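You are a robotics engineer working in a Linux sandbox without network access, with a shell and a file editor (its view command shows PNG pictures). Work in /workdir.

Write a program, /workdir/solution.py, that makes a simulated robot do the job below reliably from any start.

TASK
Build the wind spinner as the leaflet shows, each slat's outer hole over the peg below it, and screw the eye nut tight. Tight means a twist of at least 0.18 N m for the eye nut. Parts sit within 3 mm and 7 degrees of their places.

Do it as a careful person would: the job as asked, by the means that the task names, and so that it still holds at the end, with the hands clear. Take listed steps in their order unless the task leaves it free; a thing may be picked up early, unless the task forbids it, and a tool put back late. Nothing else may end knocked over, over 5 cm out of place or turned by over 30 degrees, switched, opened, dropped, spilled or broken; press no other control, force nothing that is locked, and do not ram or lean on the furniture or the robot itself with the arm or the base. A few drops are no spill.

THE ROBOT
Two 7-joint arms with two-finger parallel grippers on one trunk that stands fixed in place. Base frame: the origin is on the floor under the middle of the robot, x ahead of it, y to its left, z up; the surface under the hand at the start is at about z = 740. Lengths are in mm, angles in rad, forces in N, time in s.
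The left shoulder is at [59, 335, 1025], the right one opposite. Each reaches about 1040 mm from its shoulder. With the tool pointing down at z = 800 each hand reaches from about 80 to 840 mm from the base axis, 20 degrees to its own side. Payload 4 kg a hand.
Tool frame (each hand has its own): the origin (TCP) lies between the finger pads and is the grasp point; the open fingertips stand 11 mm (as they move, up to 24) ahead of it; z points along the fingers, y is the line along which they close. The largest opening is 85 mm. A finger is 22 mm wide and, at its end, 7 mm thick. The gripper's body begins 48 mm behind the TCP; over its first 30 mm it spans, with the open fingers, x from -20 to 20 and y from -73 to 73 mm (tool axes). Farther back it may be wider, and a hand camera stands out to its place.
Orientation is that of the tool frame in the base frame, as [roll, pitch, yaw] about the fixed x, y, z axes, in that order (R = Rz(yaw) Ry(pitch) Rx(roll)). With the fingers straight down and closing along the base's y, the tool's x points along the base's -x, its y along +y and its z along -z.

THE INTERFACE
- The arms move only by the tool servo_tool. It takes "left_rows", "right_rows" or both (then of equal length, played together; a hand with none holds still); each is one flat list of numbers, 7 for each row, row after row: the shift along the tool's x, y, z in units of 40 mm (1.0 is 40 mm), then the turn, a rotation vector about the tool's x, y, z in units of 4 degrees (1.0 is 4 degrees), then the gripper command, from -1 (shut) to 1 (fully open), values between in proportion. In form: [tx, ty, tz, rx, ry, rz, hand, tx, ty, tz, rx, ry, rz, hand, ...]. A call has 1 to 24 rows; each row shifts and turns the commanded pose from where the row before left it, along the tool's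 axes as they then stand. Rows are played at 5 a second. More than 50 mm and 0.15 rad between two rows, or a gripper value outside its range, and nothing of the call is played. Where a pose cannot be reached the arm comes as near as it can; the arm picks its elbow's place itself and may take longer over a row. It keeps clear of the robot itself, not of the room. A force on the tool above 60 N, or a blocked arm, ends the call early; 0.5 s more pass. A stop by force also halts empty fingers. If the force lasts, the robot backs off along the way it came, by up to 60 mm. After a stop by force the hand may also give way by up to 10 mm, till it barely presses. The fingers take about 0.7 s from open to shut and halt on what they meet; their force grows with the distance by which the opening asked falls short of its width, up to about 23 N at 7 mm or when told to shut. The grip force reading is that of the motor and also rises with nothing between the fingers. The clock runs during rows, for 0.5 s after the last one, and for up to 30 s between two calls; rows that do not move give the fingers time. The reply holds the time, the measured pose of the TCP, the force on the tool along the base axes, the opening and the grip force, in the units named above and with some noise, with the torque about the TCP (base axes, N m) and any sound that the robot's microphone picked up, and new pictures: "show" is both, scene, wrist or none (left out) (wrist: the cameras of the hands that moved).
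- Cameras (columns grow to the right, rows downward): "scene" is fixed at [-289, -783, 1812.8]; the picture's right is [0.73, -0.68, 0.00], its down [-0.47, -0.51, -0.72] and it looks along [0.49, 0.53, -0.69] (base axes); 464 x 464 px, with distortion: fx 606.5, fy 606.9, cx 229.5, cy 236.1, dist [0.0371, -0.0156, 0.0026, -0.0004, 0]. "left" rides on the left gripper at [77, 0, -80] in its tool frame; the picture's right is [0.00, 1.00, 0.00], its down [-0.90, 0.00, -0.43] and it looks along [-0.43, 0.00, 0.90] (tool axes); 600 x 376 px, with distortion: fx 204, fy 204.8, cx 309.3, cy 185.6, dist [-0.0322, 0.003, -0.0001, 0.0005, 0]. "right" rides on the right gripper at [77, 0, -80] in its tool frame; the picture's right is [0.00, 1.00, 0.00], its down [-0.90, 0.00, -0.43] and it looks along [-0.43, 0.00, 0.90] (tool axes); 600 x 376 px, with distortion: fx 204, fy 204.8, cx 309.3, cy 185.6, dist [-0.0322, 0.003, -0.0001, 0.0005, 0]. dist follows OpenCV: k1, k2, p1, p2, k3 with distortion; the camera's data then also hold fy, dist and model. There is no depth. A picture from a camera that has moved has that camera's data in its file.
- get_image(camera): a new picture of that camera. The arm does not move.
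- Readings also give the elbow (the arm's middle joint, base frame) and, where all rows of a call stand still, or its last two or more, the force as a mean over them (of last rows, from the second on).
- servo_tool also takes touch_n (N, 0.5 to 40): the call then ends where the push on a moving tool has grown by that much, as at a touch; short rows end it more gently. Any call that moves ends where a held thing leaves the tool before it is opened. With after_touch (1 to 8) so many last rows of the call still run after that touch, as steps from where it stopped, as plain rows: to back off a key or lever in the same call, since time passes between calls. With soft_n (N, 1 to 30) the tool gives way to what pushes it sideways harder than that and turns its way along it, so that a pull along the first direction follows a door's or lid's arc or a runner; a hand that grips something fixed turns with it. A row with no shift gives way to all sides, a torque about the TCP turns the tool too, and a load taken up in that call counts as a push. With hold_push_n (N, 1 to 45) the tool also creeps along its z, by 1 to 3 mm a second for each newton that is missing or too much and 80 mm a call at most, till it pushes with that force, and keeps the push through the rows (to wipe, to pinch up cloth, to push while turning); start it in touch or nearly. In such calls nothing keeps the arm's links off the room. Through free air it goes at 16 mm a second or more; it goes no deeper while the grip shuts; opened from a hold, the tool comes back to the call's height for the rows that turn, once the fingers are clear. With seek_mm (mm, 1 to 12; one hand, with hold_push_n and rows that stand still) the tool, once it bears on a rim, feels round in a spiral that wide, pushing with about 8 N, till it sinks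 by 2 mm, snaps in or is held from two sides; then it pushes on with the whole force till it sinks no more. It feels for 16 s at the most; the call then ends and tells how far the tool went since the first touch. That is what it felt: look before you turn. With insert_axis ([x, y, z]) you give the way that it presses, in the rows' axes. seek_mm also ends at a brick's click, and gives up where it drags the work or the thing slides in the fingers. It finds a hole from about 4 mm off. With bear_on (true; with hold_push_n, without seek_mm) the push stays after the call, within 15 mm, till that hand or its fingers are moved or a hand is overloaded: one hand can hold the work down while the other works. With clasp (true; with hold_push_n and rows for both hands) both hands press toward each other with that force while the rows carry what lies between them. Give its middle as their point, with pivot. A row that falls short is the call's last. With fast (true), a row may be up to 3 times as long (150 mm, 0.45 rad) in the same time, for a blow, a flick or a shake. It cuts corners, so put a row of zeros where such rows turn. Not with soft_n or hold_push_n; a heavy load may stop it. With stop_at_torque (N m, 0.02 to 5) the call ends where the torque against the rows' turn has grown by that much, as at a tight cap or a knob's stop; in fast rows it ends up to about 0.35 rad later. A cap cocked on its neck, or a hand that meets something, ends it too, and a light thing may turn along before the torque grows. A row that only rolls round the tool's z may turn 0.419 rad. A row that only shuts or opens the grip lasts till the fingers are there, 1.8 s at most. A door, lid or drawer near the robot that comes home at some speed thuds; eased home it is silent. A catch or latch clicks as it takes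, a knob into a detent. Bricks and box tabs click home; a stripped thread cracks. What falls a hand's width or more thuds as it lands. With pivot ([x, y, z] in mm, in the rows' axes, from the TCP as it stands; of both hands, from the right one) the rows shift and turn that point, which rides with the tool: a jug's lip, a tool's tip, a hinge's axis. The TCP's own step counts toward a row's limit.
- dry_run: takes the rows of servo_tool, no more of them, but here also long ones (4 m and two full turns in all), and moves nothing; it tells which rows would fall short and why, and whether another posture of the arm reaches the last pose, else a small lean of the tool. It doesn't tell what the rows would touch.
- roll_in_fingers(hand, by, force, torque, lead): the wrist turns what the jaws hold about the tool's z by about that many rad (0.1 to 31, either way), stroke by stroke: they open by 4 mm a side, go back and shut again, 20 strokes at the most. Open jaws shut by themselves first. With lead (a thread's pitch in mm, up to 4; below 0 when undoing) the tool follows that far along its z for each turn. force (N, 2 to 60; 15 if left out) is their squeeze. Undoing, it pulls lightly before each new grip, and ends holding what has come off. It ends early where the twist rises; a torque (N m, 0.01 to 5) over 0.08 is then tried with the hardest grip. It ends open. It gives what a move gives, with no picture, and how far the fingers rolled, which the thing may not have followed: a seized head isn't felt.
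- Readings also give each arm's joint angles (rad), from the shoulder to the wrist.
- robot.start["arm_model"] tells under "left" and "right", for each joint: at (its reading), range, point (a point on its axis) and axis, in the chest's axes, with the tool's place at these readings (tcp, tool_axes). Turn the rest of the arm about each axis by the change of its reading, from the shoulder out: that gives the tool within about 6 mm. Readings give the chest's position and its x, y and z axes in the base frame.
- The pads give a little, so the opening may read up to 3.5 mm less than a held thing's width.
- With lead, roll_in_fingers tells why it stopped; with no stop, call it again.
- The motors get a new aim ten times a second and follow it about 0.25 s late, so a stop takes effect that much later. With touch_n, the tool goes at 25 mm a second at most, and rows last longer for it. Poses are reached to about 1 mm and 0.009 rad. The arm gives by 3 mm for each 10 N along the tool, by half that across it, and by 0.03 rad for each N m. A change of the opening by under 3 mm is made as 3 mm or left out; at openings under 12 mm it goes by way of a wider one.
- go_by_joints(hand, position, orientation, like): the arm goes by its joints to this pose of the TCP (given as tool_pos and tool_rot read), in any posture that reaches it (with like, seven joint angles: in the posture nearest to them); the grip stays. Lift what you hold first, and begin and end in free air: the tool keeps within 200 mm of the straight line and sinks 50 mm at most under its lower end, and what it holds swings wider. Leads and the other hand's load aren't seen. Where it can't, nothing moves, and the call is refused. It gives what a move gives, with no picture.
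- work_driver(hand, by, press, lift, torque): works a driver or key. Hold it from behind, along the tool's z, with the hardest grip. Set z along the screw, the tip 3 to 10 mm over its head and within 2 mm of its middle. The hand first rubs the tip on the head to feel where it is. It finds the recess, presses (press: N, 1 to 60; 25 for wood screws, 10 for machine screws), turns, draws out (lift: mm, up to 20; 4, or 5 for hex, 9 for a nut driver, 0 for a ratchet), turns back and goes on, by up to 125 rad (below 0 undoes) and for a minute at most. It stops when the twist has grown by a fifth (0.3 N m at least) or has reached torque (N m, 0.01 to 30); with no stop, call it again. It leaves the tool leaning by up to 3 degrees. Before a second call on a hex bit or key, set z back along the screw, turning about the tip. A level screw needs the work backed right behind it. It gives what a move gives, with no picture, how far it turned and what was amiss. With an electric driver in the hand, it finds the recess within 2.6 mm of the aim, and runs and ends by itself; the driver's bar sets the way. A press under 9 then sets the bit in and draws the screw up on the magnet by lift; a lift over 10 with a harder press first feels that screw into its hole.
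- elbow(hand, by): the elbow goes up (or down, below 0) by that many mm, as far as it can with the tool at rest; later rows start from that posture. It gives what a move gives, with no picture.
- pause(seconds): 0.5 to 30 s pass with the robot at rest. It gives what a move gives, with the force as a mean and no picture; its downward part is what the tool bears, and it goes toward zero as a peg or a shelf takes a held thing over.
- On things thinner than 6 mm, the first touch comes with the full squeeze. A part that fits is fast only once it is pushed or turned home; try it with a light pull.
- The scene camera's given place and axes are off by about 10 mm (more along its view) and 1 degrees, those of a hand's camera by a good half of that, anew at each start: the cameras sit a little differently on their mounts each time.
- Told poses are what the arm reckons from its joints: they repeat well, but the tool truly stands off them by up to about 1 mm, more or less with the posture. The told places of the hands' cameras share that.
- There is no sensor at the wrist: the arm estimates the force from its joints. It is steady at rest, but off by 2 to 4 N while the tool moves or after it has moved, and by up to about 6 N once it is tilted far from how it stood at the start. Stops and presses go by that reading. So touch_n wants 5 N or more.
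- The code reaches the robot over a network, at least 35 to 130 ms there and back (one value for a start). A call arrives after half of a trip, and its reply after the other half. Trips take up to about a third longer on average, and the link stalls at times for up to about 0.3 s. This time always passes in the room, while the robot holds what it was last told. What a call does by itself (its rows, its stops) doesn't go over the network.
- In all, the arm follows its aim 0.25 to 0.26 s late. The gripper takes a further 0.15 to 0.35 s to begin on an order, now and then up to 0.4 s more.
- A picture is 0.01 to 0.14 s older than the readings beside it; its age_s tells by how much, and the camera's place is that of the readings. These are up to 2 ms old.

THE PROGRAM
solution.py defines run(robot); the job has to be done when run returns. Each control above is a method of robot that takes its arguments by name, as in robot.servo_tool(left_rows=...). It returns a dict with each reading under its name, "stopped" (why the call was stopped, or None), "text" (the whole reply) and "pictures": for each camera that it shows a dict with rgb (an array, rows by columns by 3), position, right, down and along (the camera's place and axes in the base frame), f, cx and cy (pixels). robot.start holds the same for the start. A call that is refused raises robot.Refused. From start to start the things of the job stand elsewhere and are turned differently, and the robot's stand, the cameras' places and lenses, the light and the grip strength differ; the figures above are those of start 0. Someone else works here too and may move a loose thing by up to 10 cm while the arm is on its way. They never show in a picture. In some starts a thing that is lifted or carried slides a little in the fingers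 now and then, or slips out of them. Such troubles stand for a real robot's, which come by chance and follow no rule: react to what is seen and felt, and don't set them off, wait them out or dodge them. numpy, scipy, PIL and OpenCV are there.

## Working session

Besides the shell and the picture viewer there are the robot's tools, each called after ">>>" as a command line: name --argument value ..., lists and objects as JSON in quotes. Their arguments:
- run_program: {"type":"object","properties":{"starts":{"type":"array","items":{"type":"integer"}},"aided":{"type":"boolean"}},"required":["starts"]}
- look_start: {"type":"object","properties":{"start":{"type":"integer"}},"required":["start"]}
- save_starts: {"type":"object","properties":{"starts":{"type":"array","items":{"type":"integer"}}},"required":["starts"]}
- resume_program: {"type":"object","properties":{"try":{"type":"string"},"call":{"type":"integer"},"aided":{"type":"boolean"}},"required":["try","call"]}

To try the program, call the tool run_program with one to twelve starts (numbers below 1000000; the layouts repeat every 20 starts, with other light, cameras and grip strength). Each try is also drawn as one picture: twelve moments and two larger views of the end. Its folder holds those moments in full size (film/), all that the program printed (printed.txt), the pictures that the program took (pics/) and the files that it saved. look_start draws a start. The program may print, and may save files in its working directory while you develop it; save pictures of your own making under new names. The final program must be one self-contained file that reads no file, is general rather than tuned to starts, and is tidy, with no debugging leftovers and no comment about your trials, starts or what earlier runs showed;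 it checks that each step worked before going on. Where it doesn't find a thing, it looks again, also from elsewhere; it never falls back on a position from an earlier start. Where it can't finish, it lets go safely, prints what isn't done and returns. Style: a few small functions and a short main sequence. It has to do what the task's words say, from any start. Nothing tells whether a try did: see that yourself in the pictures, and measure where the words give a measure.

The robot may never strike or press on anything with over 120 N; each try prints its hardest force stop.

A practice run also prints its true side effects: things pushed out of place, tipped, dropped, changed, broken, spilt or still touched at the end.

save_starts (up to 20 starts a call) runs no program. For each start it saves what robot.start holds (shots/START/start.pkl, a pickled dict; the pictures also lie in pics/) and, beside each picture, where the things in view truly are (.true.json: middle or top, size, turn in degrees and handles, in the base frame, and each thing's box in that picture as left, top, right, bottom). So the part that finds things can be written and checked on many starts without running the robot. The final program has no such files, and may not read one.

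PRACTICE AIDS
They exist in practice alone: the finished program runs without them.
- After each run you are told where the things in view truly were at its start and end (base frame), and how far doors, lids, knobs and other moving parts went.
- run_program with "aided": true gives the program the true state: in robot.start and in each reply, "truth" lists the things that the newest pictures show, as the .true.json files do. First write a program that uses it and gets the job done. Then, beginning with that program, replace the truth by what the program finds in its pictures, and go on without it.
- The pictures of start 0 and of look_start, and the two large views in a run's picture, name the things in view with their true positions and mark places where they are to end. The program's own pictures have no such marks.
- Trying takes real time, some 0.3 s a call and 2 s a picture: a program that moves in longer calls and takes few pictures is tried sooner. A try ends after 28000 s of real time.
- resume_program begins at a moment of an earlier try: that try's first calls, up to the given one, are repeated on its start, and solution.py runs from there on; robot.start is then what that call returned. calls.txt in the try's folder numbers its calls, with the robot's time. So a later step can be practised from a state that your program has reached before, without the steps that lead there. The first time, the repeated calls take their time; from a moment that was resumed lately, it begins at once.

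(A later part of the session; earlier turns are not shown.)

```bash
cd /workdir && cat src/b_parts.py src/g_plan.py
```

```text
# ---------------------------------------------------------------- the parts' shapes

ORDER = ['blue', 'green', 'yellow', 'orange', 'red', 'red', 'orange', 'yellow', 'green', 'blue', 'bead']
LENGTH = {'blue': 80, 'green': 105, 'yellow': 130, 'orange': 155, 'red': 180}
WIDTH, THICK = 28, 13               # of every slat
ARM, PEG_TURN = 24, 200             # outer hole and peg lie this far from the rod, and this far apart
PEG_WIDE, PEG_HIGH = 6, 8
FOOT_HIGH, ROD_HIGH, BEAD_HIGH = 22, 179, 18
RING_HIGH, RING_RADIUS, RING_TUBE = 27.5, 13.3, 3.2     # of the eye nut
THREAD, PITCH = 6, 1                # the nut goes down this far from where it first takes, and this far in a turn
TABLE_Z, BOARD_SIZE = 740, (800, 320, 15)

# hue and its tolerance, range of saturation, range of brightness; the grey board counts as neutral and 1
COLOURS = {'red': (2, 9, 0.42, 2, 0.15, 9), 'orange': (21, 8, 0.57, 2, 0.15, 9), 'yellow': (48, 9, 0.48, 2, 0.15, 9),
           'green': (132, 35, 0.25, 2, 0.15, 9), 'blue': (218, 18, 0.33, 2, 0.15, 9),
           'nut': (43, 10, 0.46, 2, 0.15, 9), 'glint': (52, 13, 0.12, 2, 1.9, 9),
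           'bead': (32, 9, 0.22, 0.6, 0.4, 9), 'peg': (32, 14, 0.2, 0.58, 0.5, 9),
           'board': (0, 200, -1, 0.2, 0.6, 1.5), 'foot': (0, 200, -1, 0.28, -1, 0.78)}
BRIGHTEST_RED = 2.4     # of the warm colours, on the same scale


def edge_line(a, b, out, outline, spacing=4):
    """Samples of an edge, one per row: place, direction, outward side, whether it is outline."""
    a, b = np.array(a, float), np.array(b, float)
    count = int(np.clip(norm(b - a) / spacing, 3, 30))
    samples = np.full((count, 10), [*a, *unit(b - a), *out, outline])
    samples[:, :3] += np.arange(1, count + 1)[:, None] / (count + 1) * (b - a)
    return samples


def edge_arc(middle, radius, count, outline=False, start=0.0, span=2 * np.pi):
    a = start + (np.arange(count) + 0.5) / count * span
    out = np.c_[np.cos(a), np.sin(a), 0 * a]
    return np.c_[middle + radius * out, -np.sin(a), np.cos(a), 0 * a, out, np.full(count, outline)]


def box_edges(eye, low, high):
    """The edges that show. The far edge of a side seen at a grazing angle counts as outline only."""
    bounds, found = np.array([low, high], float), []
    for i, j, si, sj in itertools.product(range(3), range(3), (0, 1), (0, 1)):
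        if i < j:
            ends = bounds.copy()
            ends[:, i], ends[:, j] = bounds[si, i], bounds[sj, j]
            out = np.zeros(3)
            out[i], out[j] = 2 * si - 1, 2 * sj - 1
            facing = (out * unit(eye - ends.mean(0)))[[i, j]]
            if facing.max() > 0:
                outline = facing.min() <= 0
                edge = edge_line(*ends, out, outline)
                narrow = facing[np.argmin((bounds[1] - bounds[0])[[j, i]])]
                found.append(np.c_[edge, np.full(len(edge), not (0 < narrow < 0.3 and outline))])
    return np.vstack(found)


def cylinder_edges(eye, radius, low, high, count):
    near = np.arctan2(eye[1], eye[0])
    half = np.arccos(min(radius / norm(eye[:2]), 1))
    found = []
    for a in (near - half, near + half):
        out = np.array([np.cos(a), np.sin(a), 0])
        found.append(edge_line(radius * out + [0, 0, low], radius * out + [0, 0, high], out, True, 2.5))
    for z, face_shows, way in ((low, eye[2] < low, -1), (high, eye[2] > high, 1)):
        found.append(edge_arc([0, 0, z], radius, count, not face_shows, near - half, 2 * half))
        if face_shows:
            found.append(edge_arc([0, 0, z], radius, count, True, near + half, 2 * np.pi - 2 * half))
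        else:
            found[-1][:, 6:9] = [0, 0, way]
    return np.vstack(found)


def sharp(*edges):
    """Marks edge samples as fit for exact measuring."""
    edges = np.vstack(edges)
    return np.c_[edges, np.ones(len(edges))]


class Part:
    """A thing of known shape. The origin is the middle of its underside."""
    low = high = None
    length = 30

    def __init__(self, name, T):
        self.name, self.T = name, T
        self.views = []     # that show it where it lies
        self.score = 0      # how well they agree with its pose

    def boxes(self):
        return [box(self.low, self.high, self.T)]

    def at(self, T):
        return type(self)(self.name, T)

    def edges(self, eye):
        return box_edges(eye, self.low, self.high)


class Board(Part):
    """The grey work board. Its origin is the middle of its top."""
    low, high = np.multiply(BOARD_SIZE, (-0.5, -0.5, -1)), np.multiply(BOARD_SIZE, (0.5, 0.5, 0))


class Slat(Part):
    """Its x points from the middle hole to the outer hole."""
    peg = apply(turn('z', PEG_TURN), [ARM, 0, THICK])

    def __init__(self, name, T):
        super().__init__(name, T)
        self.length = LENGTH[name]
        self.low, self.high = (-self.length / 2, -WIDTH / 2, 0), (self.length / 2, WIDTH / 2, THICK)

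    def boxes(self):
        return super().boxes() + [box(self.peg - [3, 3, 0], self.peg + [3, 3, PEG_HIGH], self.T)]

    def proper_grasps(self):
        """By the sides at the middle hole, leaning so that the rod passes the hand."""
        return [pinch(turn('z', end) @ shift(-2, 0, 1.5), WIDTH, lean) for end in (0, 180) for lean in (35, 25, 0)]

    def other_grasps(self):
        """By the sides or faces anywhere along it, by the peg, or by the ends."""
        places = [along for along in (0, 20, -20, 45, -45, 70, -70) if abs(along) < self.length / 2 - 15]
        ways = [(0, -4, 0), (0, -4, 30), (0, -4, -30), (0, -1, 0), (0, 1, 0), (0, 3, 0), (12, -1, 0), (-12, -1, 0)]
        middle, grasps = shift(z=THICK / 2), []
        for side, end, along, (roll, z, lean) in itertools.product(range(0, 360, 90), (0, 180), places, ways):
            T = middle @ turn('xz', side + roll, end) @ shift(along, 0, z)
            grasps.append(pinch(T, THICK if side % 180 else WIDTH, lean))
        holds = (0, 1.5, 0), (0, 3, 0), (5, 1, 25), (6, 1, 35)
        for yaw, (x, z, lean) in itertools.product(range(0, 360, 30), holds):
            grasps.append(pinch(pose(self.peg) @ turn('z', yaw) @ shift(x, 0, z), PEG_WIDE, lean))
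        for roll, yaw, z in itertools.product(range(0, 360, 20), (90, -90), (-4, -1)) if self.length < 85 else ():
            grasps.append(pinch(middle @ turn('xz', roll, yaw) @ shift(z=z), self.length))
        return grasps

    def edges(self, eye):
        z = THICK - 0.5 if eye[2] > THICK / 2 else 0.5
        holes = [edge_arc([x, 0, z], 3.35, 10) for x in (0, ARM)]
        edges = box_edges(eye, self.low, self.high)
        return np.vstack([edges, sharp(*holes)]) if abs(unit(eye)[2]) > 0.25 else edges


class Foot(Part):
    """The rod's foot. Its x points to the peg."""

    def boxes(self):
        return disc_boxes(40, FOOT_HIGH - 2, self.T)

    def edges(self, eye):
        return sharp(cylinder_edges(eye, 40, 0, 18, 24), edge_arc([ARM, 0, FOOT_HIGH + PEG_HIGH - 1], 2.7, 10))


class Rod(Part):
    """The rod by itself, with the foot's origin."""
    low, high = (-3, -3, 0), (3, 3, ROD_HIGH)

    def edges(self, eye):
        edges = cylinder_edges(eye, 3, ROD_HIGH - 75, ROD_HIGH - 2, 1)
        return sharp(edges[edges[:, 5] > 0.5])


class Bead(Part):
    def boxes(self):
        return disc_boxes(15, BEAD_HIGH, self.T)

    def proper_grasps(self):
        return [pinch(turn('z', yaw) @ shift(z=2.5), 30) for yaw in range(0, 360, 45)]

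    def other_grasps(self):
        ways = [(turn('zy', yaw, side) @ shift(z=-6), lean) for yaw in range(0, 360, 30)
                for side, lean in ((0, 0), (0, 30), (0, -30), (90, 0), (-90, 0))]
        return [pinch(shift(z=BEAD_HIGH / 2) @ T, 30, lean) for T, lean in ways]

    def edges(self, eye):
        side = cylinder_edges(eye, 14.9, 4, 14, 14)
        top = edge_arc([0, 0, BEAD_HIGH], 11, 28, True)
        rim = side[(side[:, 9] > 0) & ((side[:, 2] < 13.9) | (abs(unit(eye)[2]) > 0.75))]
        far = top[(top[:, :2] @ unit(eye[:2]) < -5) & (abs(unit(eye)[2]) < 0.65)]
        return sharp(rim, far, edge_arc([0, 0, BEAD_HIGH - 1 if eye[2] > 9 else 1], 3.3, 12))


class Nut(Part):
    """Its z is the thread's axis, toward the ring; the ring lies in the x-z plane."""

    def boxes(self):
        ring = [box((-16, -3, 18), (16, 3, 44), self.T), box((-11, -3, 13), (11, 3, 18), self.T)]
        return disc_boxes(11.8, 13, self.T) + ring

    def proper_grasps(self):
        return [pinch(turn('z', yaw) @ shift(z=15), 2 * RING_TUBE) for yaw in (0, 180)]

    def other_grasps(self):
        """By the ring's faces from above, or by the body from the side."""
        grasps = [pinch(turn('z', yaw) @ shift(z=23), 2 * RING_TUBE, lean) for yaw in (0, 180) for lean in (0, 25, -25)]
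        slants = (75, 1.5), (90, 3), (110, 1), (130, -3)
        for side, yaw, (slant, z) in itertools.product(range(0, 360, 15), (0, 180), slants):
            grasps.append(pinch(shift(z=z) @ turn('zyz', side, slant, yaw) @ shift(z=-8), 23.5))
        return grasps

    @staticmethod
    def contains(points):
        x, y, z = np.moveaxis(points, -1, 0)
        body = (np.hypot(x, y) < 11.5) & (z > 0) & (z < 13)
        return body | (np.hypot(np.hypot(x, z - RING_HIGH) - RING_RADIUS, y) < RING_TUBE)

    def edges(self, eye):
        a = np.linspace(-0.8, np.pi + 0.8, 22)
        middle = np.c_[RING_RADIUS * np.cos(a), 0 * a, RING_HIGH + RING_RADIUS * np.sin(a)]
        along = np.c_[-np.sin(a), 0 * a, np.cos(a)]
        out = unit(np.cross(along, eye - middle))
        ring = [np.c_[middle + s * RING_TUBE * out, along, s * out, np.ones(len(a))] for s in (1, -1)]
        edges = np.vstack([cylinder_edges(eye, 11.8, 0, 13, 20), *ring])
        edges = edges[edges[:, 9] > 0]
        beside = edges[:, :3] + edges[:, 6:9]
        sight = beside[:, None] + np.arange(-30, 31, 2.0)[:, None] * unit(beside - eye)[:, None]
        return sharp(edges[~self.contains(sight).any(1)])


def boxes_of(parts):
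    return [solid for part in parts for solid in part.boxes()]


def new_part(name, T):
    return {'bead': Bead, 'nut': Nut}.get(name, Slat)(name, T)


# ---------------------------------------------------------------- planning

CRUISE, HOVER = 990, 70     # a hand comes in at this height, and looks at a part from this far back

Access = collections.namedtuple('Access', 'rating hand grasp T opening entry lift')


def alike(A, B):
    """Whether two tool poses bring the fingertips to the same spots."""
    return norm(apply(A, [0, 0, 24]) - apply(B, [0, 0, 24])) < 8 and abs(A[:3, 1] @ B[:3, 1]) > 0.9


def access(bench, hand, part, T, grasp, later=()):
    """How the hand gets to the part at pose T and away with it, also if the later boxes stand. None if it cannot.

    The rating counts room for the arm and the fingers, an upright hand on its own side, and earlier failures.
    """
    at = T @ grasp.pose
    if at[2, 2] > -0.55 or at[1, 3] * hand.side < -250 or sum(alike(at, other) for other in bench.failed) > 1:
        return None
    hover = at @ shift(z=-HOVER)
    entry = raised(hover, max(CRUISE - hover[2, 3], 0))
    entry = entry if hand.arm.room(entry) > -0.5 else pointing_down(entry)
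    lift = bench.over_rod(T, 25) @ grasp.pose if bench.on_rod(T) else raised(at, 40)
    room = hand.arm.room(at, lift, *between(hover, entry, 3))
    if room < -0.5:
        return None
    way_out = between(at, lift, 7) + between(lift, entry, 7)
    tall = [*bench.rod.boxes(), *boxes_of(bench.stack), *later]
    if not bench.on_rod(T) and clearance(boxes_of(part.at(P @ inv(grasp.pose)) for P in way_out), tall) < 3:
        return None
    carrying = [solid for P in way_out for solid in hand_boxes(P, grasp.width)]
    for spare in (8, 5, 3):
        opening = min(grasp.width + 2 * spare, 85)
        boxes = [solid for P in between(at, hover, 4) + between(hover, entry, 5) for solid in hand_boxes(P, opening)]
        if clearance(boxes + carrying, [*bench.obstacles(part), *later]) > 0.3:
            air = min(clearance(boxes, [*bench.backdrop(), *tall]), 20)
            rating = room + (opening - grasp.width) / 8 + air / 20 + at[1, 3] * hand.side / 500 - at[2, 2]
            tries = sum(way.hand is hand and abs(way.grasp.pose - grasp.pose).max() < 1e-6 for way in bench.tried)
            return Access(rating - tries ** 2 / 3, hand, grasp, T, opening, entry, lift)


def best(options):
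    return max(filter(None, options), key=lambda option: option.rating, default=None)


def seat_access(bench, hand, part, grasp, later=()):
    """The best way to the part's place on the rod. The bead may take any heading, the nut one to turn on from."""
    seat = next(planned.T for planned in bench.planned() if planned.name == part.name)
    ways = filter(None, (access(bench, hand, part, raised(seat, 1.5) @ turn('z', angle), grasp, later)
                         for angle in range(0, 360, 360 if part.name in LENGTH else 45)))
    return best(way for way in ways if part.name != 'nut' or hand.arm.winding(hand.arm.posture(way.lift)[0]) < -45)


def direct_picks(bench, part, T, later=()):
    """The ways to take the part at pose T so that it can go on the rod."""
    for hand, grasp in itertools.product(bench.hands, part.proper_grasps()):
        pick = access(bench, hand, part, T, grasp, later)
        seat = pick and seat_access(bench, hand, part, grasp, grown(bench.rod.boxes(), 3))
        if seat:
            yield pick._replace(rating=pick.rating + seat.rating)


def from_above(grasp):
    return grasp.pose[2, 2] < -0.8


def any_pick(bench, part, later=()):
    """The best way to take the part so that it can be laid down upright, by this hand or the other, or None."""
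    picks = [access(bench, hand, part, part.T, grasp, later) for hand in bench.hands for grasp in part.other_grasps()]
    picks = [pick._replace(rating=pick.rating + 3 * from_above(pick.grasp) + grip_rating(part, pick.grasp))
             for pick in filter(None, picks)]
    for pick in sorted(picks, key=lambda pick: -pick.rating):
        if from_above(pick.grasp) or meeting(bench, pick.hand, part, pick.grasp):
            return pick


def grip_rating(part, grasp):
    """Grasps are the surer the nearer the fingertips come to the part's middle. A peg gives little hold."""
    middle, _ = part.at(inv(grasp.pose)).boxes()[0]
    x, _, z = middle[:3, 3]
    return -2 if grasp.width == PEG_WIDE else min(tip_reach(grasp.width) - z, 4) / 4 - abs(x) / 40


def meeting(bench, giver, part, grasp):
    """Where the hands can meet in the air, and the taker's grasp from above: (the part's pose, grasp), or None."""
    taker, options = bench.other(giver), []
    A = grasp.pose
    given = [solid for P in between(A, A @ shift(z=-HOVER), 4) for solid in hand_boxes(P, grasp.width + 16)]
    for other in filter(from_above, part.other_grasps()):
        B = other.pose
        if not -0.75 < A[:3, 2] @ B[:3, 2] < 0.5 or other.width == PEG_WIDE:
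            continue
        taken = [solid for P in between(B, B @ shift(z=-HOVER), 4) for solid in hand_boxes(P, other.width + 16)]
        gap = clearance(given, taken)
        if gap < 3:
            continue
        up, across = -unit(A[:3, 2] + B[:3, 2]), unit(B[:3, 2] - A[:3, 2]) * giver.side
        frame = pose((A + B)[:3, 3] / 2, np.c_[np.cross(across, up), across, up])
        for pitch, y in itertools.product((0, 25, -25), (100, -100)):
            T = shift(470, y, CRUISE + 40) @ turn('y', pitch) @ inv(frame)
            room = min(hand.arm.room(T @ P, T @ P @ shift(z=-HOVER - 40)) for hand, P in ((giver, A), (taker, B)))
            if room > -0.3:
                rating = room + min(gap, 8) / 4 + grip_rating(part, other) - other.pose[2, 2]
                options.append((rating + abs(y - bench.rod.T[1, 3]) / 500, len(options), T, other))
    return max(options)[2:] if options else None


def free_places(bench, hand):
    """Ways to lay the load down upright where it can be taken properly, however high the spinner has grown."""
    part, grasp = hand.load, Grasp(inv(hand.grip), hand.width)
    later = grown(boxes_of(bench.planned()[:-1]), 6)
    others = [*boxes_of(other for other in bench.loose if other is not part), *bench.foot.boxes(), *bench.backdrop()]
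    places = []
    for (x, y, _), angle in itertools.product(grid(range(-360, 361, 40), range(-120, 121, 40), 0), range(0, 360, 45)):
        T = bench.board.T @ shift(x, y) @ turn('z', angle)
        ends = [(x, y) + sign * part.length / 2 * turn('z', angle)[:2, 0] for sign in (1, -1)]
        if (np.abs(ends) < np.array(BOARD_SIZE[:2]) / 2 - 20).all():
            far = norm(T[:2, 3] - (450, hand.side * 220))
            places.append((min(clearance(part.at(T).boxes(), others), 35) - far / 15, len(places), T))
    for _, _, T in sorted(places, reverse=True):
        way = clearance(part.at(T).boxes(), others) > 12 and access(bench, hand, part, raised(T, 3), grasp, later)
        if way and way.rating > 3 and any(direct_picks(bench, part, T, later)):
            yield way._replace(T=T)
```

```bash
cd /workdir && cat src/h_act.py src/i_main.py
```

```text
# ---------------------------------------------------------------- picking up and laying down

def come_to(bench, way, *path):
    hand, at = way.hand, way.T @ way.grasp.pose
    bench.park(bench.other(hand))
    if not bench.travel(hand, way.entry, at, at @ shift(z=-HOVER), way.lift):
        raise Mishap(f'the {hand.name} hand found no way')
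    hand.must_go(*path)


def close_in(bench, part, way):
    """Measures the part again from just before it. Gives the way to it, or None if that has to be planned anew."""
    hand, grasp, before = way.hand, way.grasp, part.T
    hand.gap = 85
    come_to(bench, way, part.T @ grasp.pose @ shift(z=-HOVER))
    views, covers = [hand.look()], bench.covers()
    seen = best_fit([part.at(part.T)], views, covers, NEAR, (4, 4, 0.5, 0.5, 0.5, 4))
    if not (seen and has_colour(seen, views, covers)):
        raise Mishap(f'the {part.name} part is not where it was')
    part.T = seen.T
    if part.name in LENGTH:
        orient(part, part.views + views)
    better = norm(offset(before, part.T)[3:]) < 0.5 and access(bench, hand, part, part.T, grasp)
    return better or hand.must_go(way.entry)


def pick(bench, part, way):
    """Takes the part and lifts it. Tells whether it has."""
    bench.tried.append(way)
    way = close_in(bench, part, way)
    if not way:
        return False
    hand, at = way.hand, part.T @ way.grasp.pose
    bench.failed.append(at)     # till it has worked
    hand.set_gap(way.opening)
    hand.take(part, way.grasp)
    if hand.feel(way.lift, 15, stride=45) > 4:
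        hand.feel(at, 7)
        hand.release(way.opening)
        raise Mishap(f'the {part.name} part does not come up')
    bench.failed.pop()
    bench.loose.remove(part)
    hand.way_back = [] if bench.on_rod(part.T) else [way]
    hand.must_go(way.entry)
    return True


def let_go(hand, way):
    """Opens the fingers and draws back to where the hand sees the part."""
    hand.release(way.opening)
    hand.must_go(hand.aim @ shift(z=-HOVER))
    hand.set_gap(85)
    return hand.look()


def lay_down(bench, hand):
    """Lays the load down upright in a free place, or else back where it lay."""
    part = hand.load
    for way in itertools.chain(itertools.islice(free_places(bench, hand), 3), hand.way_back):
        at = way.T @ inv(hand.grip)
        come_to(bench, way, way.lift)
        if hand.feel(raised(at, -5), 7) < 15:
            part.T, part.views = way.T, [let_go(hand, way)]
            bench.loose.append(part)
            hand.must_go(way.entry)
            if not best_fit([part], part.views, bench.covers(), WIDE, (6, 6, 0.01, 0.01, 0.01, 6)):
                raise Mishap(f'the {part.name} part did not stay as it was laid down')
            return
        hand.must_go(way.lift, way.entry)
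    put_aside(bench, hand)
    raise Mishap(f'the {part.name} part could not be laid down as planned')


def put_aside(bench, hand):
    """Lowers whatever the fingers hold, by feel, onto the emptiest part of the board."""
    things = boxes_of(bench.loose + bench.spinner()) + bench.backdrop()
    spots = [bench.board.T @ shift(x, y, 24) @ tool(yaw)
             for x, y, yaw in grid(range(-280, 281, 40), (-50, 0, 50), (0, 90))]
    spots = [T for T in spots if hand.arm.room(T, raised(T, 250)) > 0]
    spot = max(spots, key=lambda T: clearance(hand.boxes(T), things))
    bench.park(bench.other(hand))
    if bench.travel(hand, raised(spot, 250), spot):
        hand.feel(spot, 7, stride=10)
        hand.release(85)
        hand.go(raised(spot, 250))


def hand_over(bench, giver):
    part, taker = giver.load, bench.other(giver)
    giver.look()
    T, grasp = meeting(bench, giver, part, Grasp(inv(giver.grip), giver.width)) or (None, None)
    if not (grasp and bench.travel(giver, T @ inv(giver.grip))):
        raise Mishap('the hands cannot meet')
    giver.look()
    part.T = giver.pose @ giver.grip
    at = part.T @ grasp.pose
    taker.set_gap(grasp.width + 16)
    if not bench.travel(taker, at @ shift(z=-HOVER - 40), at):
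        raise Mishap('the hands cannot meet')
    taker.take(part, grasp)
    giver.release(giver.width + 16)
    giver.must_go(giver.aim @ shift(z=-HOVER - 40))
    return taker


def examine(bench, part):
    """Measures the part from close above."""
    above = inv(part.T) @ pose(part.T[:3, 3]) @ shift(z=45)
    grasps = [Grasp(above @ tool(yaw), 69) for yaw in range(0, 360, 45)]
    way = best(access(bench, hand, part, part.T, grasp) for hand in bench.hands for grasp in grasps)
    if way and close_in(bench, part, way):
        way.hand.must_go(way.entry)


def rearrange(bench, wanted):
    """Takes the part up anyhow and lays it down upright in a free place; if it is hemmed in, one of its neighbours."""
    if wanted.name in LENGTH and tilt(wanted.T) > 25:
        examine(bench, wanted)
    gaps = {part: clearance(part.boxes(), wanted.boxes()) for part in bench.loose if part is not wanted}
    for part in [wanted, *sorted((part for part in gaps if gaps[part] < 30), key=gaps.get)]:
        way = any_pick(bench, part)
        if way:
            break
    else:
        bench.failed.clear()
        raise Mishap(f'no hand can get at the {wanted.name} part')
    if pick(bench, part, way):
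        hand = way.hand if from_above(way.grasp) else hand_over(bench, way.hand)
        bench.park(bench.other(hand))
        hand.look()
        lay_down(bench, hand)


# ---------------------------------------------------------------- work on the rod

# shifts to try, one after the other, when a hole does not meet the rod at once
PROBES = [(0, 0), (1.4, 0), (-1.4, 0), (0, 1.4), (0, -1.4), (2.8, 0), (-2.8, 0),
          (1.6, 2), (-1.6, 2), (1.6, -2), (-1.6, -2)]
SLACK, TIGHT = 0.1, 0.25    # N m, either side of the 0.18 that is asked, as the reading is rough
TWIST, HARD_TWIST = 0.3, 0.45       # N m, at which the last long strokes end, and all others
SNUG = 2.7      # mm by which the fingers take the ring lower, so that their tips bear on the nut's body
GIVE = 0.52     # mm by which a pressing hand stays behind its commanded pose, for each newton


def sight_rod(bench, hand):
    """Looks at the rod from both sides. Gives the way to the load's place on it."""
    way = seat_access(bench, hand, hand.load, Grasp(inv(hand.grip), hand.width))
    beside = [way.lift @ shift(y=y) for y in (70, 45, 20, 0, -20, -45, -70) if way]
    beside = [T for T in beside
              if hand.arm.room(T, way.lift) > -0.5 and clearance(hand.boxes(T), bench.backdrop()[1:]) > 21]
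    if not (beside and bench.travel(hand, beside[0], beside[-1], way.lift, way.T @ way.grasp.pose)):
        raise Mishap('the hand cannot bring the part to the rod')
    views = [hand.look()]
    hand.must_go(beside[-1])
    views.append(hand.look())
    if not bench.follow(views):
        bench.find_spinner(views)
        raise Mishap('the spinner is not where it was')
    seat = bench.planned()[0].T if hand.load.name in LENGTH else pose(bench.planned()[0].T[:3, 3], way.T[:3, :3])
    way = access(bench, hand, hand.load, raised(seat, 1.5), Grasp(inv(hand.grip), hand.width))
    if not way or abs(way.T[:2, 3] - apply(way.T @ way.grasp.pose, [0, 0, tip_reach(hand.width)])[:2]).max() > 12:
        raise Mishap('the part has moved too far in the fingers')
    return way._replace(T=seat)


def height_over(hand, T):
    return (hand.pose @ hand.grip)[2, 3] - T[2, 3]


def touch_rod(bench, hand, T):
    """Lowers the load onto the rod's end, over T. Tells how far it has sunk below that end."""
    top = bench.over_rod(T, 0)
    if height_over(hand, top) < 4:
        hand.must_go(raised(hand.aim, 5 - height_over(hand, top)))
    hand.must_go(raised(top, 5) @ inv(hand.grip))
    hand.feel(raised(top, -8) @ inv(hand.grip), 7 if hand.load.name == 'nut' else 10, stride=2)
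    return -height_over(hand, top)


def slip_on_rod(bench, hand, seat):
    """Feels the hole onto the rod; the nut sinks only a little deeper than beside it. Gives the seat as it was felt."""
    enough = touch_rod(bench, hand, seat @ shift(y=5.5)) + 2 if hand.load.name == 'nut' else 5
    for probe in PROBES:
        if touch_rod(bench, hand, seat @ shift(*probe)) > enough:
            return seat @ shift(*probe)
    hand.must_go(raised(hand.aim, 25))
    raise Mishap('the hole does not meet the rod')


def set_down(hand, seat):
    """Guides the load down the rod, and turns it a little either way till it sinks over the peg."""
    for angle in (0, 2, -2, 4, -4, 0):
        at = seat @ turn('z', angle) @ inv(hand.grip)
        hand.feel(raised(at, min(PEG_HIGH + 3, height_over(hand, seat) + 4)), 12, stride=45)
        hand.feel(raised(at, -3), 12, stride=2)
        if height_over(hand, seat) < PEG_HIGH / 2:
            return
    raise Mishap('the part does not sink to its place')


def twist(hand, angle, press, limit):
    """Turns the nut on, bearing down so that the spinner stays put. Gives the angle turned and the torque met."""
    start = hand.aim
    hand.go(*[start] * 4, start @ turn('z', angle / 2), start @ turn('z', angle), swing=9.1,
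            hold_push_n=press, stop_at_torque=limit)
    torque = np.inf if 'torque' in (hand.reading['stopped'] or '') else hand.read('moment')[2]
    hand.aim = raised(hand.pose, -GIVE * hand.read('wrist_force')[2])
    hand.go(hand.pose)
    return wrap(heading(start[:, 0]) - heading(hand.pose[:, 0]) - 90) + 90, torque


def put_on_rod(bench, hand):
    way = sight_rod(bench, hand)
    seat = slip_on_rod(bench, hand, way.T)
    if hand.load.name == 'nut':
        turned, _ = twist(hand, 170, 6, HARD_TWIST)
        bench.thread = THREAD - turned / 360 * PITCH
        expected = raised(way.T, bench.thread) @ turn('z', -turned)
    else:
        set_down(hand, seat)
        expected = way.T
    found = bench.inspect([let_go(hand, way)], expected)
    hand.must_go(way.entry)
    if not found:
        raise Mishap('the part is not on the rod')


def screw_down(bench, hand, nut, grasp):
    """Turns the nut stroke by stroke, in short ones once it resists, till it has borne the twist time after time."""
    seat, borne = bench.planned()[0].T, 0
    for _ in range(50):
        nut.T = raised(level(nut.T), seat[2, 3] + bench.thread - SNUG - nut.T[2, 3])
        back = (90, 180) if hand.arm.winding(hand.read('joint angles')) > 60 else (0,)
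        hand.must_go(*(nut.T @ turn('z', angle) @ grasp.pose for angle in back))
        nut.T = nut.T @ turn('z', back[-1])
        hand.grab(nut, grasp)
        angle = 12 if borne else min(90 - hand.arm.winding(hand.read('joint angles')), 180)
        press = np.interp(bench.thread, (THREAD - 2, THREAD), (35, 20))
        turned, torque = twist(hand, angle, press, HARD_TWIST if borne or bench.thread > PITCH else TWIST)
        hand.release(46)
        nut.T, bench.thread = nut.T @ turn('z', -turned), max(bench.thread - turned / 360 * PITCH, 0)
        torque -= hand.read('moment')[2]
        borne = borne + 1 if torque > TIGHT else borne * (torque > SLACK)
        if borne >= (3 if bench.thread < PITCH / 4 else 6):
            return
    raise Mishap('the nut does not get tight')


def screw_tight(bench, nut):
    way = best(access(bench, hand, nut, level(nut.T), grasp) for hand in bench.hands for grasp in nut.proper_grasps())
    if not (way and close_in(bench, nut, way)):
        raise Mishap('no hand can get at the nut')
    way.hand.set_gap(46)
    screw_down(bench, way.hand, nut, way.grasp)
    way.hand.must_go(raised(way.hand.aim, HOVER))
    bench.stack.append(bench.loose.pop())


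# ---------------------------------------------------------------- the job

def in_the_way(bench, part):
    """Whether no hand could get at the part any more once the next slat is on."""
    later = grown(boxes_of(bench.stack + bench.planned()[:1]), 6)
    near = norm(part.T[:2, 3] - bench.rod.T[:2, 3]) < 260
    return near and not any(direct_picks(bench, part, part.T, later)) and not any_pick(bench, part, later)


def next_step(bench):
    name = bench.needed()[0]
    parts = [part for part in bench.loose if part.name == name]
    if not parts:
        raise Mishap(f'the {name} part has not been seen yet')
    part = min(parts, key=lambda part: norm((part.T - bench.rod.T)[:2, 3]))
    if name == 'nut' and bench.on_rod(part.T):
        return screw_tight(bench, part)
    for other in bench.loose:
        if other is not part and in_the_way(bench, other) and any_pick(bench, other):
            return rearrange(bench, other)
    way = best(direct_picks(bench, part, part.T))
    if not way:
        rearrange(bench, part)
    elif pick(bench, part, way):
        put_on_rod(bench, way.hand)


def free_hands(bench):
    """Draws the hands back from what they were at, and lays down what they still hold."""
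    for hand in bench.hands:
        if hand.load and bench.on_rod(hand.pose @ hand.grip):
            above = bench.over_rod(hand.pose @ hand.grip, 25)
            if hand.load.name == 'nut' and height_over(hand, above) < -25:
                hand.release(46)
            else:
                hand.feel(above @ inv(hand.grip), 15, stride=45)
        if not hand.load:
            back = hand.aim @ shift(z=-HOVER)
            hand.go(back if clearance(hand.boxes(back), bench.backdrop()[1:]) > 21 else raised(hand.aim, HOVER))
    for hand in bench.hands:
        if hand.load:
            lay_down(bench, hand)
        elif hand.gap == 0 and hand.read('opening') > 3:
            put_aside(bench, hand)


def build(bench):
    """Works step by step; after a mishap it empties the hands and looks at everything again."""
    mishaps = []        # how high the stack stood at each
    while mishaps.count(len(bench.stack)) < 10:
        try:
            if mishaps:
                free_hands(bench)
            bench.survey()
            for _ in range(4 * len(bench.needed())):
                next_step(bench)
                if not bench.needed():
                    return
            raise Mishap('the work does not get on')
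        except Mishap as mishap:
            print(f'Trying again: {mishap}.')
            mishaps.append(len(bench.stack))
    with contextlib.suppress(Mishap):
        free_hands(bench)
    raise Halt('too much went wrong')


def run(robot):
    bench = Bench(robot)
    try:
        build(bench)
        print('The wind spinner is built and its eye nut is tight.')
    except Halt as halt:
        print(f'Stopped: {halt}. Not done: {", ".join(bench.needed())}.')
    for hand in bench.hands:
        with contextlib.suppress(Mishap):
            bench.park(hand)
```

```bash
cd /workdir && sed -n 80,120p dbg.py; echo ------; cat t43.py; echo -----; cat x_res.py; echo ----; ls runs | tail -20; ls runs/049_start410*/ | head -20; sed -n 425,470p runs/049_start410*/calls.txt | cut -c1-200; cat runs/049_start410*/printed.txt
```

```text
        for k,v in d.items(): setattr(h,k,v)
        if h.load: h.load=new_part(*h.load)
    b.board,b.foot,b.rod=Board('board',S['board']),Foot('foot',S['foot']),Rod('rod',S['rod'])
    b.loose=[new_part(*p) for p in S['loose']]; b.stack=[new_part(*p) for p in S['stack']]
    return b
_run=run
def run(robot):
    pickle.dump({k:v for k,v in robot.start.items() if k!='pictures'},open('start.pkl','wb'))
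    try: _run(Counted(robot))
    except Exception: traceback.print_exc(); print(traceback.format_exc())
    finally: pickle.dump(LOG,open('log.pkl','wb'))
------
from t17 import *
import collections,time
def bench(k=10,bx=436,by=70):
    b=Bench(FakeRobot(k)); b.board=Board('board',shift(bx,by,755)@turn('z',-90))
    b.foot=Foot('foot',shift(bx-39,by-38,755)@turn('z',28)); b.rod=Rod('rod',b.foot.T)
    for i in range(9): b.stack.append(b.planned()[0])
    return b
if __name__=='__main__':
    b=bench(); p=Slat('blue',shift(728,412,740)@turn('z',-59)); b.loose=[p]
    t=time.time(); print(any_pick(b,p),time.time()-t)
    h=b.hands[0]; R=[]
    for g in p.other_grasps():
        w=why(b,h,p,p.T,g)
        if w!='dir': R.append((w[1][2][0],w[0],g.width,(p.T@g.pose)[:3,2].round(2),w[1][2]))
    for r in sorted(R,key=lambda r:-r[0])[:25]: print(r)
-----
def _run(robot):
    b=resume(robot,'/workdir/runs/017_start0',399)
    while b.needed(): next_step(b)
    for h in b.hands: b.park(h)
----
044_start87
045_start232
046_start232
047_start232
048_start400
048_start401
048_start402
048_start403
048_start404
048_start405
048_start406
048_start407
049_start408
049_start409
049_start410
049_start411
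049_start412
049_start413
049_start414
049_start415
calls.txt
film
film.png
pics
printed.txt
solution.py
425 1144.4 s servo_tool
426 1146.4 s servo_tool
427 1148.4 s servo_tool
428 1150.4 s servo_tool
429 1151.2 s servo_tool
430 1152.4 s servo_tool
431 1153.4 s servo_tool
432 1155.3 s servo_tool
433 1156.2 s servo_tool
434 1157.1 s servo_tool
435 1162.1 s go_by_joints
436 1163.5 s servo_tool
437 1164.3 s servo_tool
438 1165.3 s servo_tool
439 1166.3 s servo_tool
440 1168.3 s servo_tool
441 1170.2 s servo_tool
442 1172.4 s servo_tool
443 1174.1 s servo_tool
444 1174.9 s servo_tool
445 1177.0 s go_by_joints
446 1178.0 s servo_tool
447 1179.0 s servo_tool
448 1180.5 s go_by_joints
449 1187.8 s go_by_joints
450 1189.7 s servo_tool
451 1191.5 s go_by_joints
452 1192.3 s servo_tool
453 1197.0 s go_by_joints
454 1197.8 s servo_tool
455 1200.7 s go_by_joints
456 1201.5 s servo_tool
457 1207.2 s go_by_joints
458 1208.0 s servo_tool
459 1211.2 s go_by_joints
460 1212.0 s servo_tool
461 1216.4 s go_by_joints
462 1217.2 s servo_tool
463 1229.0 s go_by_joints
464 1233.1 s go_by_joints
465 1234.9 s servo_tool
466 1236.8 s go_by_joints
467 1237.6 s servo_tool
468 1242.3 s go_by_joints
469 1243.1 s servo_tool
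470 1245.9 s go_by_joints
Trying again: the part does not sink to its place.
Trying again: the part has slipped out of the fingers.
Trying again: no hand can get at the blue part.
Trying again: no hand can get at the blue part.
Trying again: no hand can get at the blue part.
Trying again: no hand can get at the blue part.
Trying again: no hand can get at the blue part.
Trying again: no hand can get at the blue part.
Trying again: no hand can get at the blue part.
Trying again: no hand can get at the blue part.
Trying again: no hand can get at the blue part.
Stopped: too much went wrong. Not done: blue, bead, nut.
```

```bash
cd /workdir && cat src/f_bench.py
```

```text
# ---------------------------------------------------------------- the bench

# place, yaw, lean and roll of the left hand for a look around; the right hand mirrors them
LOOKS = [(330, 250, 1000, 0, -25, 0), (400, 200, 1060, 10, -5, 20), (430, 260, 1000, 60, -25, -15),
         (430, 330, 995, 110, -10, -15), (470, 250, 1000, 175, -25, 0), (380, 220, 995, 215, 5, 15),
         (400, 120, 1000, 260, -20, 0)]
VANTAGES = [(0, 0), (20, 130), (30, -130)]      # shifts of those looks, to look again from elsewhere


class Bench:
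    """The hands, and what is known of the things before them."""

    def __init__(self, robot):
        self.hands = [Hand(robot, name) for name in ('left', 'right')]
        self.board = self.foot = self.rod = None
        self.loose, self.stack = [], []     # the parts still to go on the rod, and those that sit right on it
        self.thread = THREAD                # how far the nut still has to go down, by the turns it was given
        self.failed = []                    # tool poses at which a grasp has failed
        self.tried = []                     # the ways in which parts have been taken up since the stack last grew

    def other(self, hand):
        return self.hands[hand is self.hands[0]]

    def needed(self):
        return [*ORDER, 'nut'][len(self.stack):]

    def spinner(self):
        return [self.foot, self.rod, *self.stack]

    def backdrop(self):
        """The leaflet, which leans back from behind the board, then the walls behind it and to the right."""
        if not self.board:
            return [box((650, -400, 0), (1000, 400, 1010))]
        back = self.board.T @ shift(0, BOARD_SIZE[1] / 2 + 3, -BOARD_SIZE[2]) @ turn('x', -27)
        walls = [box(corner, (1000, 600, 1000), self.board.T) for corner in ((-1000, 345, 0), (770, -600, 0))]
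        return [box((-232, 0, 0), (232, 120, 302), back), *walls]

    def covers(self):
        return [*self.board.boxes(), self.backdrop()[0], *boxes_of(self.spinner())]

    def obstacles(self, part):
        """All that a hand must miss on its way to the part. Only the fingertips may come close to a wall."""
        table = box((0, -1000, 0), (1100, 1000, self.board.T[2, 3] - BOARD_SIZE[2]))
        walls = [(raised(T, up), half + margin) for T, half in self.backdrop()[1:] for up, margin in ((0, 9), (85, 22))]
        others = grown(boxes_of(other for other in self.loose if other is not part), [1.5, 1.5, 0.5])
        return [table, *grown(self.board.boxes(), [2, 2, 0]), *self.covers()[1:], *walls, *others]

    def planned(self):
        """The parts still needed, each where it belongs. A slat's outer hole goes over the peg below it."""
        T, parts = self.foot.T @ shift(z=FOOT_HIGH), []
        for k, name in enumerate([*ORDER, 'nut']):
            if k < len(self.stack):
                T = pose(T[:3, 3], self.stack[k].T[:3, :3])
            else:
                parts.append(new_part(name, pose([*self.rod.T[:2, 3], T[2, 3]], T[:3, :3])))
            T = T @ shift(z=BEAD_HIGH if name == 'bead' else THICK) @ turn('z', PEG_TURN)
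        return parts

    def on_rod(self, T):
        return norm(T[:2, 3] - self.rod.T[:2, 3]) < 6

    def over_rod(self, T, gap):
        return raised(T, self.foot.T[2, 3] + ROD_HIGH + gap - T[2, 3])

    def travel(self, hand, goal, *then):
        """Takes the hand to the pose, high over everything on the table."""
        airspace = [box((0, -1000, 0), (1100, 1000, TABLE_Z + BOARD_SIZE[2] + ROD_HIGH + 3)), *self.backdrop()]
        other = self.other(hand)
        return hand.fly(goal, airspace + other.boxes(other.aim), then)

    def park(self, hand):
        rest = shift(380, hand.side * 520, 1060) @ tool(hand.side * 120)
        if norm(offset(hand.aim, rest)[:3]) > 10 and not self.travel(hand, rest):
            raise Mishap(f'the {hand.name} hand cannot get out of the way')

    def look_around(self, dx, dy):
        views = []
        for hand in self.hands:
            self.park(self.other(hand))
            hand.gap, s = 85, hand.side
            for x, y, z, yaw, lean, roll in LOOKS:
                if self.travel(hand, shift(x + dx, s * (y + dy), z) @ tool(s * yaw, lean) @ turn('x', s * roll)):
                    views.append(hand.look())
        return views

    def survey(self):
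        """Finds everything anew, and looks from further places while something is missing or in doubt."""
        views = []
        for vantage in VANTAGES:
            views += self.look_around(*vantage)
            found = self.find_all(views)
            clear = [part for part in self.loose if sum(view.weights(part.T[None, :3, 3]) for view in views) > 1
                     and (part.score > 0.62 or part.name == 'nut')]
            if found and len(clear) == len(self.needed()):
                return
        if not found or self.needed()[0] not in [part.name for part in self.loose]:
            raise Halt(f'the spinner or the {self.needed()[0]} part is nowhere to be seen')

    def find_all(self, views):
        self.board, self.loose = self.board or find_board(views), []
        seen = self.foot and self.inspect(views)
        if not (self.board and self.find_spinner(views)):
            return False
        if self.tried and not seen:
            self.inspect(views)
        for hand in self.hands:
            hand.ground = apply(self.board.T, grid(range(-390, 391, 8), range(-150, 151, 8), 0))
        missing = self.needed()[len(self.loose):]
        for height in range(9, FOOT_HIGH + 20 + THICK * len(self.stack), 22):
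            top = missing and TopView(views, self.board.T[2, 3] + height, self.covers())
            missing = [name for name in missing if not self.find_part(name, top)]
        return True

    def find_part(self, name, top):
        top.allowed = ~top.within(boxes_of(self.loose), 5)
        part = {'bead': find_bead, 'nut': find_nut}.get(name, find_slat)(name, top)
        if not part or clearance(part.boxes(), boxes_of(self.stack + self.loose + [self.foot])) < -6:
            return False
        z = self.board.T[2, 3]
        lay_flat(part, best_views(part.T[:3, 3], top.views), (z, z - BOARD_SIZE[2]), top.covers)
        self.loose.append(part)
        return True

    def see_on_rod(self, views, poses):
        """The next part, if the views show it on the rod: near one of the poses or, with none, at any heading."""
        seat, covers = self.planned()[0], self.covers()
        ways = [(0, 0)] + [(PEG_HIGH / 2, angle) for angle in sorted(range(-84, 90, 12), key=abs)]
        guesses = map(seat.at, poses or [raised(seat.T, z) @ turn('z', angle) for z, angle in ways])
        enough = 1 if seat.name == 'nut' else 0.7       # the nut's round body fits at any heading
        part = best_fit(guesses, views, covers, NEAR, (2, 2, 5, 2, 2, 10), enough)
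        if part and self.on_rod(part.T) and part.T[2, 3] > seat.T[2, 3] - 4 and has_colour(part, views, covers):
            return part

    def inspect(self, views, *poses):
        """Looks for the next part on the rod. It joins the stack if it sits right; a nut counts as loose yet."""
        seat, part = self.planned()[0].T, self.see_on_rod(views, poses)
        if not part:
            return False
        askew = part.T[2, 3] > seat[2, 3] + PEG_HIGH / 2 or abs(heading((inv(seat) @ part.T)[:, 0])) > 5
        if part.name == 'nut' or part.name in LENGTH and askew:
            self.loose.append(part)
        else:
            part.T = pose(seat[:3, 3], level(part.T)[:3, :3])
            self.stack.append(part)
            self.tried.clear()
        return True

    def find_spinner(self, views):
        """Finds the foot, or the spinner by its top slat."""
        perched = boxes_of(part for part in self.loose if self.on_rod(part.T))
        if not (self.stack or perched):
            foot = find_foot(views, self.board)
            if foot:
                self.foot, self.rod = foot, Rod('rod', foot.T)
            return bool(foot)
        if self.follow(views, perched):
            return True
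        for old in self.stack[:len(ORDER) - 1][-1:]:
            new = find_slat(old.name, TopView(views, old.T[2, 3] + 9))
            if new and abs(new.T[2, 3] - old.T[2, 3]) < 4 and tilt(new.T) < 12:
                self.move_spinner(old.T, new.T)
                return self.follow(views)

    def move_spinner(self, old, new):
        motion = raised(level(new), old[2, 3] - new[2, 3]) @ inv(level(old))
        for part in self.spinner():
            part.T = motion @ part.T

    def follow(self, views, covers=()):
        """Measures the spinner's top part and the rod's end. Tells whether they are about where they were."""
        old = self.stack[-1] if self.stack else self.foot
        views, new = best_views(old.T[:3, 3], views), old.at(old.T)
        covers = [*covers, *self.rod.boxes()]
        fit([new], views, NEAR, (5, 5, 1, 0.02, 0.02, 5), covers=covers)
        if agreement(new, views, covers) < 0.5:
            return False
        self.move_spinner(old.T, new.T)
        self.rod.T = raised(new.T, self.foot.T[2, 3] - new.T[2, 3])
        covers = covers[:-1] + boxes_of(self.stack)
        fit([self.rod], views, (5, 4, *FINE), (1, 1, 0.01, 0.01, 0.01, 0.01), covers=covers)
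        return True
```

```bash
cd /workdir && cat src/d_hand.py
```

```text
# ---------------------------------------------------------------- arms and hands

class Mishap(Exception):
    """A step did not work out. It is worth another try after a fresh look."""


class Halt(Exception):
    """The job cannot go on."""


class Arm:
    """The arm's geometry, to choose postures with a high elbow and room in every joint."""
    SWIVELS = np.array([0, 20, -20, 40, -40, 55, -55])      # of the elbow, from its highest place
    MARGINS = np.array([0.3, 0.1, 0.3, 0.08, 0.3, 0.12, 0.3])

    def __init__(self, start, name):
        model = start['arm_model'][name]
        self.at, self.range, self.axis = (np.array(model[key]) for key in ('at', 'range', 'axis'))
        self.range[3, 0] += 0.3     # keeps the elbow bent
        self.point = np.array(model['point']) + start['chest position']
        self.tool = pose(np.add(model['tcp'], start['chest position']), np.transpose(model['tool_axes']))
        chain = np.vstack([self.point[1::2], self.tool[:3, 3]])
        self.links = norm(np.diff(chain, axis=0), axis=1)
        self.shoulder = np.r_[self.point[0, :2], chain[0, 2]]
        self.sense = np.sign(self.axis[2] @ (chain[1] - chain[0]))
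        self.zero = self.at - self.twists(*self.axis[1:], self.tool[:3, 0])

    def twists(self, *axes):
        """The angle about each joint's axis from the axis before it to the one after it."""
        axes = unit(np.stack(np.broadcast_arrays([1, 0, 0], self.axis[0], *axes), -2))
        before, own, after = axes[..., :-2, :], axes[..., 1:-1, :], axes[..., 2:, :]
        return np.arctan2((np.cross(before, after) * own).sum(-1), (before * after).sum(-1))

    def place(self, joints):
        T = np.eye(4)
        for point, axis, angle in zip(self.point, self.axis, joints - self.at):
            T = T @ pose(point, rotation(axis * angle)) @ pose(-point)
        return T @ self.tool

    def posture(self, *poses):
        """The first pose's joint angles in the posture that suits all poses best, and the room that it leaves.

        The room is 1 where it is ample, 0 at the joints' margins, and -1 at their limits or out of reach.
        """
        (upper, fore, hand), T = self.links, np.array(poses)
        span = T[:, :3, 3] - hand * T[:, :3, 2] - self.shoulder
        far = norm(span, axis=1, keepdims=True)
        way, ahead = span / far, (upper ** 2 - fore ** 2 + far ** 2) / (2 * far)
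        if abs(ahead).max() >= upper:
            return None, -1
        above, swivel = unit([0, 0, 1] - way[:, 2:] * way), np.radians(self.SWIVELS)[:, None, None]
        aside = np.cos(swivel) * above + np.sin(swivel) * np.cross(way, above)
        elbow = ahead * way + np.sqrt(upper ** 2 - ahead ** 2) * aside
        u, f, t = unit(elbow), unit(span - elbow), T[:, :3, 2]
        first = np.cross([0, 0, 1], u) * np.sign((u * way)[..., :2].sum(-1, keepdims=True))
        s = self.sense
        joints = self.zero + self.twists(first, s * u, np.cross(u, f), s * f, np.cross(f, t), s * t, T[:, :3, 0])
        joints = (joints + np.pi) % (2 * np.pi) - np.pi
        room = np.minimum(joints - self.range[:, 0], self.range[:, 1] - joints) / self.MARGINS - 1
        room = room.min((1, 2)).clip(max=1)
        choice = np.argmax(room - abs(self.SWIVELS) / 100)
        return joints[choice, 0], room[choice]

    def room(self, *poses):
        return self.posture(*poses)[1]

    def lifted(self, T, height):
        """The pose so much higher and, at the end of the arm's reach, as much nearer to the shoulder."""
        T, inward = raised(T, height), unit((self.shoulder - T[:3, 3]) * [1, 1, 0])
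        return max(T, pose(inward * height) @ T, key=lambda T: min(self.room(T), 0))

    def winding(self, joints):
        """How far the wrist stands turned from the middle of its range, the way that tightens a nut."""
        return np.degrees(self.sense * joints[6])


class Hand:
    """One arm with its gripper and camera."""

    def __init__(self, robot, name):
        self.robot, self.name, self.arm = robot, name, Arm(robot.start, name)
        self.side = 1 if name == 'left' else -1
        self.reading = robot.start
        self.aim = self.pose            # the commanded pose, from which the next rows count
        self.gap = 85                   # the commanded opening
        self.mount = np.eye(4)          # where the camera truly sits, seen from where it is told to sit
        self.grey = np.array([95., 95, 95])     # how the board looks to the camera
        self.ground = grid(range(300, 580, 8), range(-330, 330, 8), TABLE_Z + 15)      # points on the board
        self.load = None                # the part in the fingers
        self.grip = self.width = None   # its pose in the tool frame, and its width between the fingers
        self.way_back = []              # to where it was picked up

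    def read(self, what):
        return np.array(self.reading[f'{self.name}_{what}'])

    @property
    def pose(self):
        return pose(self.read('tool_pos'), Rotation.from_euler('xyz', self.read('tool_rot')).as_matrix())

    def boxes(self, T):
        """The hand and what it holds, with the tool at the pose."""
        return hand_boxes(T, float(self.read('opening'))) + (self.load.at(T @ self.grip).boxes() if self.load else [])

    def rows(self, path, stride, swing):
        """Rows that lead from the commanded pose through the poses of the path."""
        rows, last = [], self.aim
        for goal in path:
            step = offset(last, goal)
            count = int(np.ceil(max(norm(step[:3]) / stride, np.degrees(norm(step[3:])) / swing, 1e-3)))
            for _ in range(count):
                local = step.reshape(2, 3) @ last[:3, :3] / count
                rows.append([*local[0] / 40, *np.degrees(local[1]) / 4, self.gap / 42.5 - 1])
                last = moved(last, step / count)
        return rows

    def order(self, control, **arguments):
        """Tells whether the robot carried the call through."""
        try:
            self.reading = control(**arguments)
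        except self.robot.Refused:
            return False
        return not self.reading['stopped']

    def go(self, *path, stride=45, swing=8, show='none', **options):
        """Moves along straight lines. Tells whether the hand arrived."""
        rows = self.rows(path, stride, swing)
        calls = ({f'{self.name}_rows': np.ravel(rows[k:k + 24]).tolist()} for k in range(0, len(rows), 24))
        ran = all(self.order(self.robot.servo_tool, **call, show=show, **options) for call in calls)
        return self.arrive(path[-1], ran)

    def swing_to(self, T, joints):
        angles = Rotation.from_matrix(T[:3, :3]).as_euler('xyz')
        return self.arrive(T, self.order(self.robot.go_by_joints, hand=self.name, position=T[:3, 3].tolist(),
                                         orientation=angles.tolist(), like=joints.tolist()))

    def arrive(self, goal, ran):
        """Notes where a move has ended, and checks that the load is still there."""
        miss = offset(self.pose, goal)
        self.aim = goal if ran and norm(miss[:3]) < 8 else self.pose
        if self.load and self.read('opening') < self.width - 5:
            self.load = None
            raise Mishap('the part has slipped out of the fingers')
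        return ran and norm(miss[:3]) < 4 and norm(miss[3:]) < 0.03

    def route(self, goal, obstacles, then):
        """A way by the joints, as high as the obstacles need: its first and last pose, and the posture at its end."""
        for height in min(self.aim[2, 3], goal[2, 3]) + np.arange(0, 300, 25):
            first, last = (self.arm.lifted(T, max(height - T[2, 3], 0)) for T in (self.aim, goal))
            joints = self.arm.posture(last, goal, *then)[0]
            if joints is None:
                break
            way = [self.arm.place(q) for q in np.linspace(self.read('joint angles'), joints, 14)]
            way = [raised(T, up) for T, up in zip(way, np.linspace(first[2, 3] - self.aim[2, 3], 0, 14))]
            if clearance([solid for T in way for solid in self.boxes(T)], obstacles) > 20:
                return first, last, joints

    def fly(self, goal, obstacles, then=()):
        """Goes to the pose in a posture that suits the poses that follow; bit by bit where the robot refuses."""
        for _ in range(8):
            route = self.route(goal, obstacles, then)
            if not route:
                break
            first, last, joints = route
            if first[2, 3] > self.aim[2, 3] + 1:
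                self.go(first)
            if self.swing_to(last, joints):
                return last[2, 3] <= goal[2, 3] or self.go(goal)
            leg = np.linspace(self.read('joint angles'), joints, 13)[1:5]
            if not self.swing_to(self.arm.place(leg[-1]), leg[-1]):
                self.go(*map(self.arm.place, leg))
        return False

    def must_go(self, *path):
        """Moves through free air, and makes up for what the last touch has shifted the commanded pose."""
        self.go(*path)
        if not self.reading['stopped'] and 1.5 < norm(offset(self.pose, path[-1]) * [1, 1, 1, 80, 80, 80]) < 8:
            self.aim = self.pose
            self.go(path[-1])
        miss = offset(self.pose, path[-1])
        if norm(miss[:3]) > 4 or norm(miss[3:]) > 0.03:
            raise Mishap(f'the {self.name} hand was stopped on its way')

    def feel(self, goal, force, stride=3):
        """Moves on till the hand meets something, then eases off. Tells how far from the goal it got stuck."""
        self.go(goal, stride=stride, touch_n=force)
        short = norm(offset(self.pose, goal)[:3])
        if norm(offset(self.pose, self.aim)[:3]) > 1.5:
            self.go(self.pose)
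        return short

    def set_gap(self, gap):
        self.gap = min(gap, 85)
        self.go(self.aim)
        return float(self.read('opening'))

    def take(self, part, grasp):
        """Feels its way over the part and grips it."""
        at = part.T @ grasp.pose
        self.must_go(at @ shift(z=-30))
        if self.feel(at, 9, stride=5) > 5:
            raise Mishap(f'the fingers do not get round the {part.name} part')
        self.grab(part, grasp)

    def grab(self, part, grasp):
        if not -4.5 < self.set_gap(0) - grasp.width < 3.5:
            self.release(grasp.width + 10)
            raise Mishap(f'the fingers did not close on the {part.name} part')
        self.load, self.grip, self.width = part, inv(self.pose) @ part.T, grasp.width
        self.grip[1, 3] = inv(grasp.pose)[1, 3]

    def release(self, gap):
        self.load, self.way_back = None, []
        self.set_gap(gap)

    def look(self):
        """Takes a picture, and from it measures how the load sits in the fingers."""
        self.go(self.aim, show='wrist')
        view = View(self.reading['pictures'][self.name], self)
        if self.load:
            held = find_held(self.load.at(view.tool @ self.grip), view)
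            if not held:
                raise Mishap('the part has slipped in the fingers')
            self.grip = inv(view.tool) @ held.T
            view.cover += grown(held.boxes(), 1)
        return view
```

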